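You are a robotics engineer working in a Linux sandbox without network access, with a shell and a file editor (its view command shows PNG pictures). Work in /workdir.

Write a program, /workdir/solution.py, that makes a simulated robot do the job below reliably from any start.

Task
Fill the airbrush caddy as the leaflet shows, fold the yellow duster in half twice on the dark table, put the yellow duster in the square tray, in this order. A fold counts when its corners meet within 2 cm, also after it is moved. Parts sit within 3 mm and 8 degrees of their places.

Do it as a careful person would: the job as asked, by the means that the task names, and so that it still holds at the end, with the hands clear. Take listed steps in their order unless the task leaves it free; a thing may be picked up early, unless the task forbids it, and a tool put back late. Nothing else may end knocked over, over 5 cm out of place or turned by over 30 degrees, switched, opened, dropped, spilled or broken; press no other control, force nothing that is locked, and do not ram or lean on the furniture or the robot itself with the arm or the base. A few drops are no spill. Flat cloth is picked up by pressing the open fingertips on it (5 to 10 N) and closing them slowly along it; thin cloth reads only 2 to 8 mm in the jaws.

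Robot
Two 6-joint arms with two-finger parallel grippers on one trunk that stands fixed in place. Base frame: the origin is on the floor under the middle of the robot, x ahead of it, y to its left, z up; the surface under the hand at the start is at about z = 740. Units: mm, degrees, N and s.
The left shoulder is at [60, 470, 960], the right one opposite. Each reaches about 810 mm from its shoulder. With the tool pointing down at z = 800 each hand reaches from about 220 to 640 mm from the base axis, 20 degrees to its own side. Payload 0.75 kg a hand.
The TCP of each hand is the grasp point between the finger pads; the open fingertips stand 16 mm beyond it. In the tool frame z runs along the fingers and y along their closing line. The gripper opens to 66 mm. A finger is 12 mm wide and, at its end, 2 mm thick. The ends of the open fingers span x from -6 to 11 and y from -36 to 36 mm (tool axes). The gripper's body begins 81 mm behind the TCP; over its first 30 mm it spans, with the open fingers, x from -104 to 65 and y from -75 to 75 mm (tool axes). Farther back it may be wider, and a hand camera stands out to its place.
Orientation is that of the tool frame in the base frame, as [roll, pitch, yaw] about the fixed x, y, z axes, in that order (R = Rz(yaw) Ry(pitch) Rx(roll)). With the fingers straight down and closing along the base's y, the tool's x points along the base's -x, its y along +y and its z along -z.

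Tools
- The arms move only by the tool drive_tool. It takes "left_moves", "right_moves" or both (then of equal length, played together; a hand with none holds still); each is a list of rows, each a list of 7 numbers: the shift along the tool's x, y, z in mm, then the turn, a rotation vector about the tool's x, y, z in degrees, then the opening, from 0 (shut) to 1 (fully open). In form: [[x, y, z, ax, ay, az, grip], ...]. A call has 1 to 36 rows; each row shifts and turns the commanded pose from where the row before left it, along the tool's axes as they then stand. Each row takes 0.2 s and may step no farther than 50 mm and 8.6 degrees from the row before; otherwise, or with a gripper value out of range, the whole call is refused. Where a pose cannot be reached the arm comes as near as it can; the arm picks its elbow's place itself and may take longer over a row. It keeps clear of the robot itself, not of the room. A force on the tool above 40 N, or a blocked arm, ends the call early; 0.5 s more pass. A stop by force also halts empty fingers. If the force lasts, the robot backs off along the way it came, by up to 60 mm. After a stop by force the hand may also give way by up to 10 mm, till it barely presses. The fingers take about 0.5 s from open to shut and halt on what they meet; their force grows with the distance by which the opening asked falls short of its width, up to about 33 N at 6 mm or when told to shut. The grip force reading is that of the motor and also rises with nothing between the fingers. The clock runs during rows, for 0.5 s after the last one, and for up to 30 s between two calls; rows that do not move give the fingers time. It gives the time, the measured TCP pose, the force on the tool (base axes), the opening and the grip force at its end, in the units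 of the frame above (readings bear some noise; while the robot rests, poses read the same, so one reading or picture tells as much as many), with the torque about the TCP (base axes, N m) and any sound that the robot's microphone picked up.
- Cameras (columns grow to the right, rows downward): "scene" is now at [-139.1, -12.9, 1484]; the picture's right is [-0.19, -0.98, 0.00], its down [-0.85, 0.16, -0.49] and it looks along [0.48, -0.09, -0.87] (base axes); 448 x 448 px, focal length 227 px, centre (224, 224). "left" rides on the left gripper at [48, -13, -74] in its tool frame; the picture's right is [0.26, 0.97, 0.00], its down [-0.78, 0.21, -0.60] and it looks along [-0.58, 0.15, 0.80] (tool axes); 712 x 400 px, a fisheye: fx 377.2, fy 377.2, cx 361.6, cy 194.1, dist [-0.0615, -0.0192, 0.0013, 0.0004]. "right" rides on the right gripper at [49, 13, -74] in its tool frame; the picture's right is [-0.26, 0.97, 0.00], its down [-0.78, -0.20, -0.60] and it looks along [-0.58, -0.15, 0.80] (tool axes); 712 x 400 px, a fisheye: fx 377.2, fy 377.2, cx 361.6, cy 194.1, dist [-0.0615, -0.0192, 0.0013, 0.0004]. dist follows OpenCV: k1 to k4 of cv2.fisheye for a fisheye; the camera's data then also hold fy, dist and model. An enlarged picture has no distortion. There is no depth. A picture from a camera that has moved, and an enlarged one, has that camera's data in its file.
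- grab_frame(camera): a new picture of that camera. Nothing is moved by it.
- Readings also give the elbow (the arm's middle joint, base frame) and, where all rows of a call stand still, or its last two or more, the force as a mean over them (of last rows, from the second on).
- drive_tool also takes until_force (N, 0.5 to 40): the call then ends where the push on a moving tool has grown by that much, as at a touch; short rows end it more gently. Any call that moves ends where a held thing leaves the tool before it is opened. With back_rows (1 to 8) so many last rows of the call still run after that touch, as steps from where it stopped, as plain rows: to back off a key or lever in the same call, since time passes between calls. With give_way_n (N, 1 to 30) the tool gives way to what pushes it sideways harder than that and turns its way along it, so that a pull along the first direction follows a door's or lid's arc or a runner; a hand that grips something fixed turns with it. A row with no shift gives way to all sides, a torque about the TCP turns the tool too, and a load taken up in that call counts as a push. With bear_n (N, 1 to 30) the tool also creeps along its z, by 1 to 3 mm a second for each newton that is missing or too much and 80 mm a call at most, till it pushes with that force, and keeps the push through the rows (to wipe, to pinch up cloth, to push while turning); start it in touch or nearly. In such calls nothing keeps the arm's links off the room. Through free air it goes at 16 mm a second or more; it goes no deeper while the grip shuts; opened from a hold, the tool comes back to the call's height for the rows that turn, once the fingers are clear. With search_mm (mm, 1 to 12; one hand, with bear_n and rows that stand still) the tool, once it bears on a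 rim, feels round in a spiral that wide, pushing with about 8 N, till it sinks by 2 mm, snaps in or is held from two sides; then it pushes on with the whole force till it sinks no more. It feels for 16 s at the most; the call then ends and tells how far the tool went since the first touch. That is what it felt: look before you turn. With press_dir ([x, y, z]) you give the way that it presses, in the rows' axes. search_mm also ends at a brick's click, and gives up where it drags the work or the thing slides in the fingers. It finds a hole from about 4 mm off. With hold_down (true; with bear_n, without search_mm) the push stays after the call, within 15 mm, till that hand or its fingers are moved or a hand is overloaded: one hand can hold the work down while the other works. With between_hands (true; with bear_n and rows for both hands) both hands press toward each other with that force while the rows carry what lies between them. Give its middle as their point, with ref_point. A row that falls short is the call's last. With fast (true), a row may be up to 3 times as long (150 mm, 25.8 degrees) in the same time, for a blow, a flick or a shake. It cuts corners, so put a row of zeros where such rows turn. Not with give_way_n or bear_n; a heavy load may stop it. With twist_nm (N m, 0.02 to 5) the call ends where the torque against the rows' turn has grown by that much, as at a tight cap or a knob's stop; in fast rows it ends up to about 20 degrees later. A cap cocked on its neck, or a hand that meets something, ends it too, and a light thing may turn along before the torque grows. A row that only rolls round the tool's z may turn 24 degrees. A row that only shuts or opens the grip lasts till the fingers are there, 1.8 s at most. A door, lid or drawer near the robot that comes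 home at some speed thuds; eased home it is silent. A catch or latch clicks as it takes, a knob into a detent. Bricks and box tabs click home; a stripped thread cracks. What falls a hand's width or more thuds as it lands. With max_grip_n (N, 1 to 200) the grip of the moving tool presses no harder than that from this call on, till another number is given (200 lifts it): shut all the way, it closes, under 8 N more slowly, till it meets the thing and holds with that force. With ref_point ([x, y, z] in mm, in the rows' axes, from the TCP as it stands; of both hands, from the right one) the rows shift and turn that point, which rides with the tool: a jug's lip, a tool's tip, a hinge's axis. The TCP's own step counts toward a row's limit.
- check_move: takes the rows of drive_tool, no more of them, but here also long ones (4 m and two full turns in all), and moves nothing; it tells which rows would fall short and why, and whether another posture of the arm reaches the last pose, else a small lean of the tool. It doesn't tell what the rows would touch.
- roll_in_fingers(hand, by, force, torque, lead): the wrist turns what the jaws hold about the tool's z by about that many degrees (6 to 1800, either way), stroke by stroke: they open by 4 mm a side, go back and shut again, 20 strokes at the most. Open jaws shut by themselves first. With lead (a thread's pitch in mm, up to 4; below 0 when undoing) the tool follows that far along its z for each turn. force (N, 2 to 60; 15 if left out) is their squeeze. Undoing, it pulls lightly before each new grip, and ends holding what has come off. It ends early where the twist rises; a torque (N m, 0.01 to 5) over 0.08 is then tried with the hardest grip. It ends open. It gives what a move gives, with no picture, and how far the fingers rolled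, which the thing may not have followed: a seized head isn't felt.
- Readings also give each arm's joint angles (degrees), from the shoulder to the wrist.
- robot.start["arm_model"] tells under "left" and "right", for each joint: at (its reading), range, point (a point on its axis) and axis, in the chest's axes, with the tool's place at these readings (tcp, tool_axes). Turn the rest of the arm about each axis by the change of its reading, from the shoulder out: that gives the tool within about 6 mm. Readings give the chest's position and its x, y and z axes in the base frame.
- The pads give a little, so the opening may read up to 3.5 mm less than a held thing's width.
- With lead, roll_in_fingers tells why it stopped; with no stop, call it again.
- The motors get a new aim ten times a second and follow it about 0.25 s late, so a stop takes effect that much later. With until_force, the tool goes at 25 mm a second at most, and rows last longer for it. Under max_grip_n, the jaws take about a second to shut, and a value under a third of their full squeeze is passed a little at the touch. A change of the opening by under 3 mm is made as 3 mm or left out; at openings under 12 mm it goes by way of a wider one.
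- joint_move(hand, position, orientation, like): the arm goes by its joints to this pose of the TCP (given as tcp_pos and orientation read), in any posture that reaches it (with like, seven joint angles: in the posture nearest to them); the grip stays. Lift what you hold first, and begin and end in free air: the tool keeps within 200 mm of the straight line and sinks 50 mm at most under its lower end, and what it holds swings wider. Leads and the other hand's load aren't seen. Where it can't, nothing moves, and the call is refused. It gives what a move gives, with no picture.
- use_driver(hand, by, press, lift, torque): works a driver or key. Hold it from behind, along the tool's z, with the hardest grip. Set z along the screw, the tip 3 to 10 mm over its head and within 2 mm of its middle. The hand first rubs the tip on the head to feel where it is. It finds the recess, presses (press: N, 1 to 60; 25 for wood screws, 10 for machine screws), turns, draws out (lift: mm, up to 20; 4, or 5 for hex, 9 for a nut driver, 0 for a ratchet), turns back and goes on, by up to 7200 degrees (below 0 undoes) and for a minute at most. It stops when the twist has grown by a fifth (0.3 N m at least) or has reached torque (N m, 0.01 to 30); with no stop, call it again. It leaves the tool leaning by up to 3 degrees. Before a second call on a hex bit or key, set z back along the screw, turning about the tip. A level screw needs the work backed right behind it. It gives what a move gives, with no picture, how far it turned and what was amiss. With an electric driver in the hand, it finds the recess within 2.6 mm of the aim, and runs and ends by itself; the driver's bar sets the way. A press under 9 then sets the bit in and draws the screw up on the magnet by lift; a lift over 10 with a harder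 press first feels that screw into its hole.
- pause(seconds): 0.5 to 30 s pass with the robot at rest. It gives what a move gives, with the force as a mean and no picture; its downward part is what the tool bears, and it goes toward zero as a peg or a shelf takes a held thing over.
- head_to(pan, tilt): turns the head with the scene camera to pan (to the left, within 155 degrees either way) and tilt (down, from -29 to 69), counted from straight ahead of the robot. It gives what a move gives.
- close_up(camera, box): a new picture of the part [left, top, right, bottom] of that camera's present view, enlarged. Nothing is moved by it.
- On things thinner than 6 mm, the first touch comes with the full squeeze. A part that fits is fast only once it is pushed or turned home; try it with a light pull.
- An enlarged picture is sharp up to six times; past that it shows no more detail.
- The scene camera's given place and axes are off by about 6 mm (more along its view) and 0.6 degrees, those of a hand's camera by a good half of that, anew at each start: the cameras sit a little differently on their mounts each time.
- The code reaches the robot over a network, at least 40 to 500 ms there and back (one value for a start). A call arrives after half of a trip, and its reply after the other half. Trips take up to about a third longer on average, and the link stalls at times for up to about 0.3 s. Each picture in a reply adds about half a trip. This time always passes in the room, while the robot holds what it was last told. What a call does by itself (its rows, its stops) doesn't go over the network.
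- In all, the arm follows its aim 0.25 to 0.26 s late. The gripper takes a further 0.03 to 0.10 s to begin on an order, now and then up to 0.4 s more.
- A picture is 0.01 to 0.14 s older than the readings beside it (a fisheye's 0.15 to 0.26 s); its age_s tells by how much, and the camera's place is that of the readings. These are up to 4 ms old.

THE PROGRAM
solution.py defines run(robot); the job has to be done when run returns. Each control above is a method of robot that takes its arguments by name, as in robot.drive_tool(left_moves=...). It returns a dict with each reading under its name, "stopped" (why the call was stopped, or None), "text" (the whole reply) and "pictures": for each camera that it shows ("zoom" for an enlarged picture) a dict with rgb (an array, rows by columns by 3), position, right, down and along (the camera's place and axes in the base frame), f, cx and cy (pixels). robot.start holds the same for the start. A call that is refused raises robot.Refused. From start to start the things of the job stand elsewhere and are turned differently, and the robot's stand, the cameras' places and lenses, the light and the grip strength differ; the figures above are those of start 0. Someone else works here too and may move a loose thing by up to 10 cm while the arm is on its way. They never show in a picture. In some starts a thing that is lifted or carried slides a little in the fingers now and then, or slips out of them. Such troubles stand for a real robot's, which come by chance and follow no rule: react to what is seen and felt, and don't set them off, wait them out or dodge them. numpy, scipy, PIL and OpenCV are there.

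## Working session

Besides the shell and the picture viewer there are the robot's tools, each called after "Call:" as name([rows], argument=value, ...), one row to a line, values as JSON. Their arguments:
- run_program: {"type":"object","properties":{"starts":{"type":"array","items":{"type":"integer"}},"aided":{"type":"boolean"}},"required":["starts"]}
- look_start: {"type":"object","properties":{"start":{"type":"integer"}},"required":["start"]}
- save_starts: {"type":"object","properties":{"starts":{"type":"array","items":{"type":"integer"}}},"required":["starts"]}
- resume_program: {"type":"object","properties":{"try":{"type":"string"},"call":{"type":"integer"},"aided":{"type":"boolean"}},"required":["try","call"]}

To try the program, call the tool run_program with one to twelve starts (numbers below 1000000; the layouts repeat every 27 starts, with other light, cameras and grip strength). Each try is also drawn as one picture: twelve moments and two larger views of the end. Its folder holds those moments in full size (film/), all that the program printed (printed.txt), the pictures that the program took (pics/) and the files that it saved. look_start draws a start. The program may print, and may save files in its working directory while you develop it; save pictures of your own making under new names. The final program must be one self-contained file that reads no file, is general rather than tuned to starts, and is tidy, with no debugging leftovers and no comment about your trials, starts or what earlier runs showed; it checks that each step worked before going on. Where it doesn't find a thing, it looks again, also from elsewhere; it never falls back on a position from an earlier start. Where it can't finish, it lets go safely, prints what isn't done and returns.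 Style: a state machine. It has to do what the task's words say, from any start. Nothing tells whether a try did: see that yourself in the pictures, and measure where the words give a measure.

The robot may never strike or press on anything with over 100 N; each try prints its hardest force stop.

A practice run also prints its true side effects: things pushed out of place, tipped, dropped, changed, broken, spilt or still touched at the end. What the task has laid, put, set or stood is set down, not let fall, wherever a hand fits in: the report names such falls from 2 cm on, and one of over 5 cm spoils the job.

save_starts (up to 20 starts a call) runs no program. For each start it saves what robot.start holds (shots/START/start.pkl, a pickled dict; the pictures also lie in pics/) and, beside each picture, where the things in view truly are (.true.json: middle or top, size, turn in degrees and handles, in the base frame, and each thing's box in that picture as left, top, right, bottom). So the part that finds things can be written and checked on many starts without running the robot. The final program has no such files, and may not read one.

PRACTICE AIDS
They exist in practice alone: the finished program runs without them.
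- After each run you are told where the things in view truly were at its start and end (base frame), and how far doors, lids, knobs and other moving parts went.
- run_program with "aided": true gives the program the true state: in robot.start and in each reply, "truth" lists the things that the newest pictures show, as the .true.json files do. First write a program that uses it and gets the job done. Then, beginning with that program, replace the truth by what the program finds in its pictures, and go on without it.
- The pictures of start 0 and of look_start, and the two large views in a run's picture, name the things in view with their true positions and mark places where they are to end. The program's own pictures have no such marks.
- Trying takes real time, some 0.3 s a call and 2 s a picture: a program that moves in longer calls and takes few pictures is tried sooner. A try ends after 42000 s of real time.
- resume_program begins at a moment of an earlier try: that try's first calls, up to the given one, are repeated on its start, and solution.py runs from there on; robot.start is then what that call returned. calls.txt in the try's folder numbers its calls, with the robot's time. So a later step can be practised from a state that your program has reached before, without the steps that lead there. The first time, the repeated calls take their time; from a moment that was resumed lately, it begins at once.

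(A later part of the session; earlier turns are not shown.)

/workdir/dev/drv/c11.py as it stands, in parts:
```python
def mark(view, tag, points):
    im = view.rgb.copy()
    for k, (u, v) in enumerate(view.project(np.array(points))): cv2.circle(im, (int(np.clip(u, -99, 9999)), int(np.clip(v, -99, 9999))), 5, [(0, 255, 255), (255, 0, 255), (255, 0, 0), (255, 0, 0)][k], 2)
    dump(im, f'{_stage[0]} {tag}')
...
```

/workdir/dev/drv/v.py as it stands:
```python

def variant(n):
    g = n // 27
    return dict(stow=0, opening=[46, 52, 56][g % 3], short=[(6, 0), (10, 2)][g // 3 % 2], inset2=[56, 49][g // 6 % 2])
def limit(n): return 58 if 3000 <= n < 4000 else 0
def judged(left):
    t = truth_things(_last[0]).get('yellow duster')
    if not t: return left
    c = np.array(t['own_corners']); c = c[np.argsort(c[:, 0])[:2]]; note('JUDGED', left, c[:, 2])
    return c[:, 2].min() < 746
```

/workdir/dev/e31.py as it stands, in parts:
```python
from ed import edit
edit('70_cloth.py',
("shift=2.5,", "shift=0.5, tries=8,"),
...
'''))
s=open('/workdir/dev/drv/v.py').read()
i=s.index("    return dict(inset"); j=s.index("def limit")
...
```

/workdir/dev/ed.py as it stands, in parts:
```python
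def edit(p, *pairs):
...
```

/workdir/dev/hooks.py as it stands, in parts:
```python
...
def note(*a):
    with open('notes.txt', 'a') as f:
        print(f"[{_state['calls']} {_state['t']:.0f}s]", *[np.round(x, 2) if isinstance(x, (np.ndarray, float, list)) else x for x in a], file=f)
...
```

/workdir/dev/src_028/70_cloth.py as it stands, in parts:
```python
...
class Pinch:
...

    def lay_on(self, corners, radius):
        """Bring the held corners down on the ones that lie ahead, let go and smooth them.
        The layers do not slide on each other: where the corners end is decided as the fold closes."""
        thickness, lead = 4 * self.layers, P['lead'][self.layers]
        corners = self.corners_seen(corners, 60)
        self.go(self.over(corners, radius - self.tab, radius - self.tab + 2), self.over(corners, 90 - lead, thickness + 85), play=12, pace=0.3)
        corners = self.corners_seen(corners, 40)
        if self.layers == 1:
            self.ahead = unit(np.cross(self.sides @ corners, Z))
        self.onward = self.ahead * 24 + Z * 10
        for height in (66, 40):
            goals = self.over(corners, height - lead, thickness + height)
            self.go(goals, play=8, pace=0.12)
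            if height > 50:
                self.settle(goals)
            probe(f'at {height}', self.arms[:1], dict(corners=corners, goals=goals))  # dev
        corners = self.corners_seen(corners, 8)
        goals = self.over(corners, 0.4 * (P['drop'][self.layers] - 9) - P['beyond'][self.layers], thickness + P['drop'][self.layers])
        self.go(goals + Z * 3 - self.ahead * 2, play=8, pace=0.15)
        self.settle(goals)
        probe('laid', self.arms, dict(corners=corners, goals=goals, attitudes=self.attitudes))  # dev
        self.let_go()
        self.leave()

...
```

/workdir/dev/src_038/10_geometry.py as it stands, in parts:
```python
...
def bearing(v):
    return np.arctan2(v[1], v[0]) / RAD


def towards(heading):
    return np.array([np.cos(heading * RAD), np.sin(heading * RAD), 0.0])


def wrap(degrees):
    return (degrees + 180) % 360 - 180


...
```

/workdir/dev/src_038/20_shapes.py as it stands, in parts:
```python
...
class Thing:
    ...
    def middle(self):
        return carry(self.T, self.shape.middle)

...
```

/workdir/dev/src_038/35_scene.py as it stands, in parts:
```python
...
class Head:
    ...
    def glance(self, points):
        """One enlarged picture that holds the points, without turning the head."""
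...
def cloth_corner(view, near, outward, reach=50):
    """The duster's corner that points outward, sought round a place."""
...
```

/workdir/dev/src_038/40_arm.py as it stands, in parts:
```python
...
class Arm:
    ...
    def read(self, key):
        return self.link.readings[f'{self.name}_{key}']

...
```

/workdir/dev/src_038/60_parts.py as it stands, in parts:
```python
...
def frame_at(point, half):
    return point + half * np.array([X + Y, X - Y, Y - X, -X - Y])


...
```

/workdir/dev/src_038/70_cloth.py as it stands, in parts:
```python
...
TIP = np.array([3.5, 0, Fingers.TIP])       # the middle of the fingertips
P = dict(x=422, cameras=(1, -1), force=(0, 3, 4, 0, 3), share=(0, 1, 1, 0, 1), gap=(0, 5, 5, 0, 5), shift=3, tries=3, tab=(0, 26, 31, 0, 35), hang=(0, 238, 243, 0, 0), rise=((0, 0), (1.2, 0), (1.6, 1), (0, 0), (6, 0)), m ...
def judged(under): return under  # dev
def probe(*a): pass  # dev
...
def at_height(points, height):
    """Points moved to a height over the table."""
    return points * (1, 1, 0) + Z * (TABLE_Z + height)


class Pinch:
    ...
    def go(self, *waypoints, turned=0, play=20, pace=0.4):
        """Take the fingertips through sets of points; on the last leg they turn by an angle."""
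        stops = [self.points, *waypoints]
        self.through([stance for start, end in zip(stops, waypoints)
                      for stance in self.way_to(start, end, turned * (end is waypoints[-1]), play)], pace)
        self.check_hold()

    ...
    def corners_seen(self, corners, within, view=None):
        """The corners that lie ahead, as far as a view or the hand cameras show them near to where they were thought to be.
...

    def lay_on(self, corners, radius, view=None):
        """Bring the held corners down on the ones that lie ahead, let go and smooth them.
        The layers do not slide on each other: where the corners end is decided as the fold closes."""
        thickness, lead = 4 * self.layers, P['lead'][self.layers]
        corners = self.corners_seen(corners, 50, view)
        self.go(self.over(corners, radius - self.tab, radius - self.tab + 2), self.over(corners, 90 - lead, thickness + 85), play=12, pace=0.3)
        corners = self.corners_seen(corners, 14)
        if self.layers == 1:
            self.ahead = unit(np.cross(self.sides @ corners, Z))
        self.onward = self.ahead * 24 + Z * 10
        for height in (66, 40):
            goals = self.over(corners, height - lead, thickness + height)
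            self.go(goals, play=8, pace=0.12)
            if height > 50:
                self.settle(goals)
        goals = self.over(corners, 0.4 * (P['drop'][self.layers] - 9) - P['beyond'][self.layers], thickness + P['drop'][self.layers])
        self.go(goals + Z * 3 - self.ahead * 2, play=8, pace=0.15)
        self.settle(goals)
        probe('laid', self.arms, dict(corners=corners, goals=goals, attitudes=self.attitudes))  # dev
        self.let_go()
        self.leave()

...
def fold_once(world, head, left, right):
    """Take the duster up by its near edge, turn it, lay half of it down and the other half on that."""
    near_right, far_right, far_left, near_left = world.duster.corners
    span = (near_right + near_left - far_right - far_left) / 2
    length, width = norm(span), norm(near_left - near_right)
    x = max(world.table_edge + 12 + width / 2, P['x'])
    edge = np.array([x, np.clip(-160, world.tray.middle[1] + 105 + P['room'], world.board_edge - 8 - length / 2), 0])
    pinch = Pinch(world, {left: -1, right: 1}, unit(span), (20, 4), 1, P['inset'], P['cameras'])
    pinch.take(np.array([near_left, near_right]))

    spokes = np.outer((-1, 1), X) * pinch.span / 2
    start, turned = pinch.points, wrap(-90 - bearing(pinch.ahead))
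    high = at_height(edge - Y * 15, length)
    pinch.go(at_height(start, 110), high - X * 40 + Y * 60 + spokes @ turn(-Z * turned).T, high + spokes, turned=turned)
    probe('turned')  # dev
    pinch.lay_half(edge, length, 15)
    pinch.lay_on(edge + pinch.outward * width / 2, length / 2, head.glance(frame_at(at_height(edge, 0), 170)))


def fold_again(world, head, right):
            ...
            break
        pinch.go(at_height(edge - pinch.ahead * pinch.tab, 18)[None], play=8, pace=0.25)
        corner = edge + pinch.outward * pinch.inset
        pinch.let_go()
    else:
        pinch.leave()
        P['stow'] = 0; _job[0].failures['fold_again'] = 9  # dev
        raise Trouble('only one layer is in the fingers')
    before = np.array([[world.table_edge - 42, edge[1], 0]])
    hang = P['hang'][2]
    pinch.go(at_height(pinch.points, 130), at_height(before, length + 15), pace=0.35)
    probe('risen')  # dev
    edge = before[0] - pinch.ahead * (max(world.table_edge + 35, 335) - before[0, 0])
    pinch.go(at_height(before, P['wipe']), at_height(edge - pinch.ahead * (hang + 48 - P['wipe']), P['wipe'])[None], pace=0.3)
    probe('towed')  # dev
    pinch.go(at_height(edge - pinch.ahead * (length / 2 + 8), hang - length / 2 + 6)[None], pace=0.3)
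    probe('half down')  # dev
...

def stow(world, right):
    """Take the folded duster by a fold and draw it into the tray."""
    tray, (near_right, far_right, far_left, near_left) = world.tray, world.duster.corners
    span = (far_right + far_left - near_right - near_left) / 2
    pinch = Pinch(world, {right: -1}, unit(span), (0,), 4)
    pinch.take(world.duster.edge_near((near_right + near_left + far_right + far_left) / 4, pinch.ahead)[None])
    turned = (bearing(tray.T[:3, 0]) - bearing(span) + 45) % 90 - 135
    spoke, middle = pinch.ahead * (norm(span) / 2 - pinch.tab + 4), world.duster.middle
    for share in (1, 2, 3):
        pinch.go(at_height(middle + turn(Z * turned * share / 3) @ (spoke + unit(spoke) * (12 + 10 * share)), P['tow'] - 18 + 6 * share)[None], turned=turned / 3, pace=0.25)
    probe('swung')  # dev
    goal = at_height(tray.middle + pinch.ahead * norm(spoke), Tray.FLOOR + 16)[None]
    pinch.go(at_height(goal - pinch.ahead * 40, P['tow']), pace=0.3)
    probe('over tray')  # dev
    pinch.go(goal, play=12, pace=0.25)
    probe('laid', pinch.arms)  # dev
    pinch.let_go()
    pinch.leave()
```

View /workdir/dev/a.png

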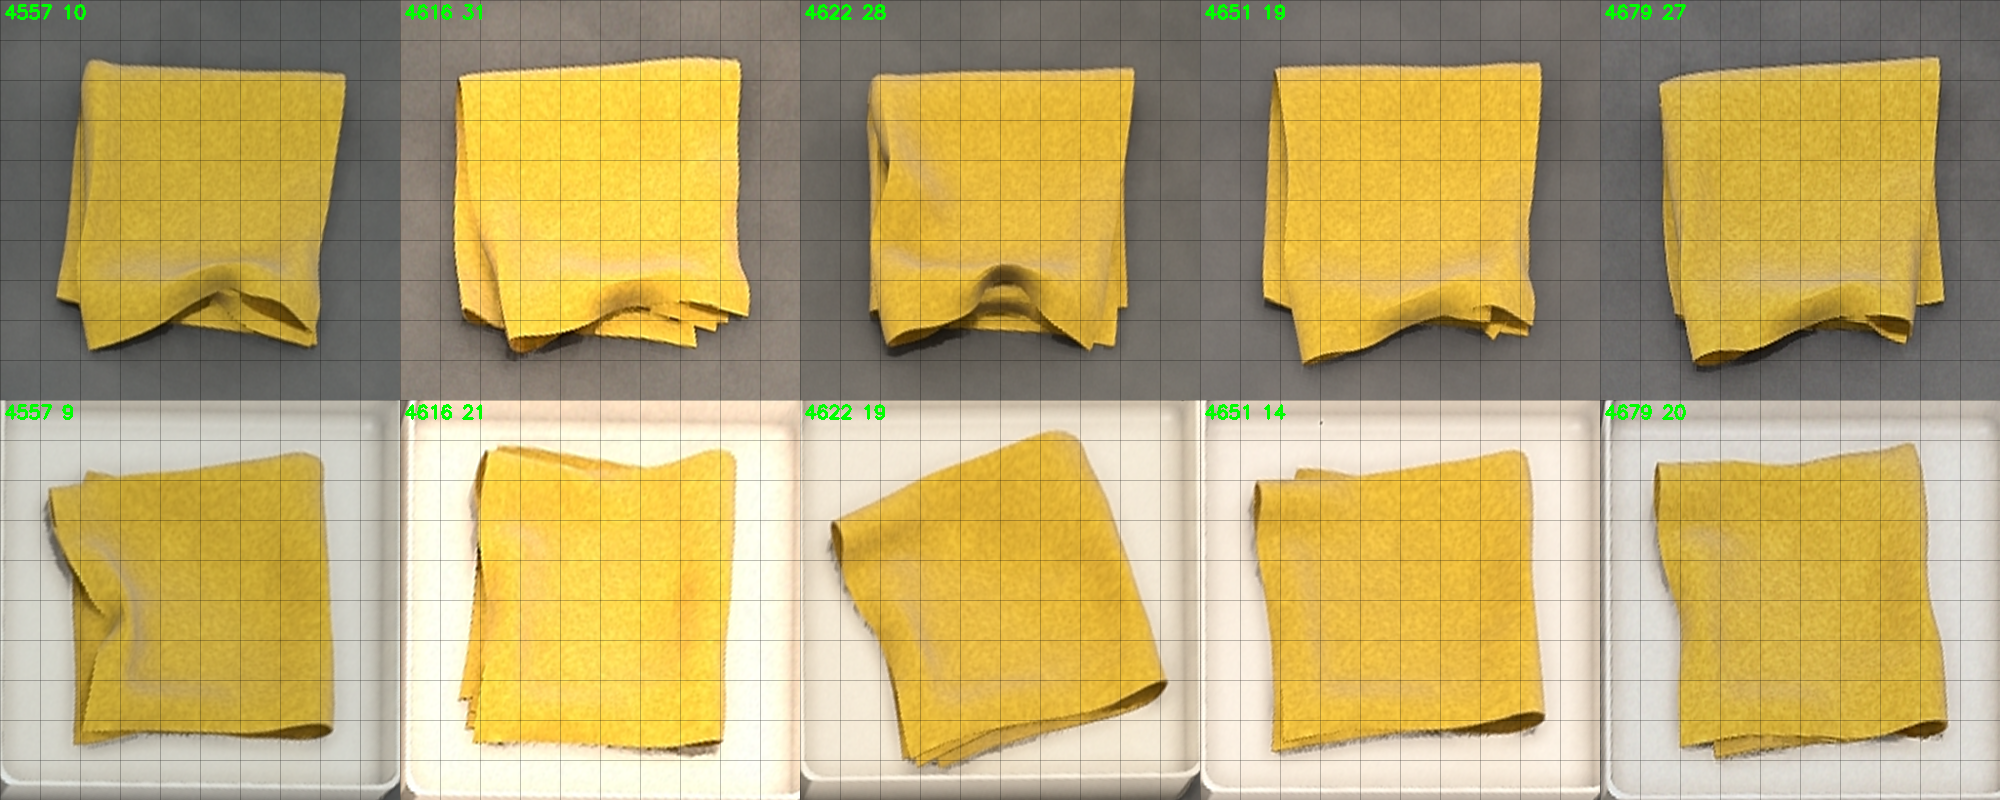

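```bash
cd /workdir/dev; python - <<'EOF'
from ed import edit
edit('70_cloth.py',
("short=(7, 0), inset2=56)","short=(12, 2), inset2=57, yaw=0)"),
("aside=3","aside=0"),("opening=(0, 35, 52, 0, 44)","opening=(0, 35, 48, 0, 44)"),
(("    before = np.array([[world.table_edge - 42, edge[1], 0]])","\n\ndef stow"),
"""    before = np.array([[world.table_edge - 42, max(edge[1], world.tray.middle[1] + 215), 0]])
    hang = P['hang'][2]
    pinch.go(at_height(pinch.points, 130), at_height(before, length + 15), turned=wrap(180 - bearing(pinch.ahead)), pace=0.35)
    probe('risen')  # dev
    edge = np.array([max(world.table_edge + 35, 335), before[0, 1], 0])
    pinch.go(at_height(before, P['wipe']), at_height(edge + X * (hang + 48 - P['wipe']), P['wipe'])[None], pace=0.3)
    probe('towed')  # dev
    pinch.go(at_height(edge + X * (length / 2 + 8), hang - length / 2 + 6)[None], pace=0.3)
    probe('half down')  # dev
    view = head.glance(frame_at(at_height(edge + X * 10, 0), 120))
    corner, crease = [cloth_corner(view, at_height(edge + X * 15 + Y * side * width / 2, 3), Y * side - X, 55) for side in (-1, 1)]
    note('hem', corner, crease, bearing(corner - crease) + 90); mark(view, 'hem', [corner, crease])  # dev
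    pinch.ahead = towards(180 + np.clip(bearing(corner - crease) + 90, -14, 5) + P['yaw'])
    pinch.lay_on(corner[None], length / 2)
"""),
("""        corners = self.corners_seen(corners, 50, view)
        self.go(""","""        self.go("""),
("def lay_on(self, corners, radius, view=None):","def lay_on(self, corners, radius):"),
("    pinch.lay_on(edge + pinch.outward * width / 2, length / 2, head.glance(frame_at(at_height(edge, 0), 170)))",
 "    view = head.glance(frame_at(at_height(edge, 0), 170))\n    pinch.lay_on(pinch.corners_seen(edge + pinch.outward * width / 2, 50, view), length / 2)"))
import re
s=open('/workdir/dev/drv/v.py').read()
s=re.sub(r"    return dict\(.*\n","    return dict(yaw=[0, -5, 0][g % 3], aside=[0, 0, -4][g % 3], opening=[46, 50][g // 3 % 2], inset2=[55, 59][g // 6 % 2])\n",s,count=1)
open('/workdir/dev/drv/v.py','w').write(s)
EOF
grep -n "def bearing\|def towards\|def wrap" -A3 ../src/10_geometry.py; python build.py util c11 v; python dry8.py "G['judged']=lambda u:0; Pinch.left_behind=lambda *a:0; P['yaw']=-12" 0,5,8,18,21,26 | tail -20; python -c "print([27*(204+i)+l for i,l in enumerate([21,26,0,7,19,12,25,5,18,21,26,18])])"
```

```text
48:def bearing(v):
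49-    return np.arctan2(v[1], v[0]) / RAD
50-
51-
52:def towards(heading):
53-    return np.array([np.cos(heading * RAD), np.sin(heading * RAD), 0.0])
54-
55-
56:def wrap(degrees):
57-    return (degrees + 180) % 360 - 180
58-
59-
2900 lines
0 (422, -174) [20,0,[10,46,-35],[-2,32,133]][24,-16,4,0] v[-29,188,165] | [-4,[-17,33,160]][-4,0] v[220,198] | [0,[5,72,-48]][0,0] vNone 229 9
5 (522, -24) [20,4,[20,40,-62],[-4,60,140]][24,-24,16,4] v[-31,183,164] | [-4,[-13,38,149]][-4,0] v[220,198] | [12,[14,70,-57]][12,0] vNone 232 8
8 (522, 26) [16,4,[17,40,-63],[-4,68,143]][24,-8,20,8] v[-34,183,186] | [-4,[-12,45,151]][-4,0] v[220,218] | [24,[26,63,-61]][24,0] vNone 230 8
18 (422, 27) [16,4,[18,29,-57],[-4,58,153]][16,-4,8,4] v[-33,183,158] | [-4,[-15,40,162]][-4,0] v[220,198] | [8,[11,71,-47]][8,0] vNone 230 9
21 (422, -124) [20,4,[13,39,-41],[-6,41,143]][24,-16,4,0] v[-30,183,165] | [-4,[-17,33,160]][-4,0] v[220,198] | [0,[5,72,-48]][0,0] vNone 229 9
26 (522, -124) [20,4,[15,50,-52],[-5,53,134]][28,-24,12,4] v[-31,183,163] | [-4,[-13,37,148]][-4,0] v[220,198] | [8,[11,74,-55]][8,0] vNone 233 9
[5529, 5561, 5562, 5596, 5635, 5655, 5695, 5702, 5742, 5772, 5804, 5823]
```

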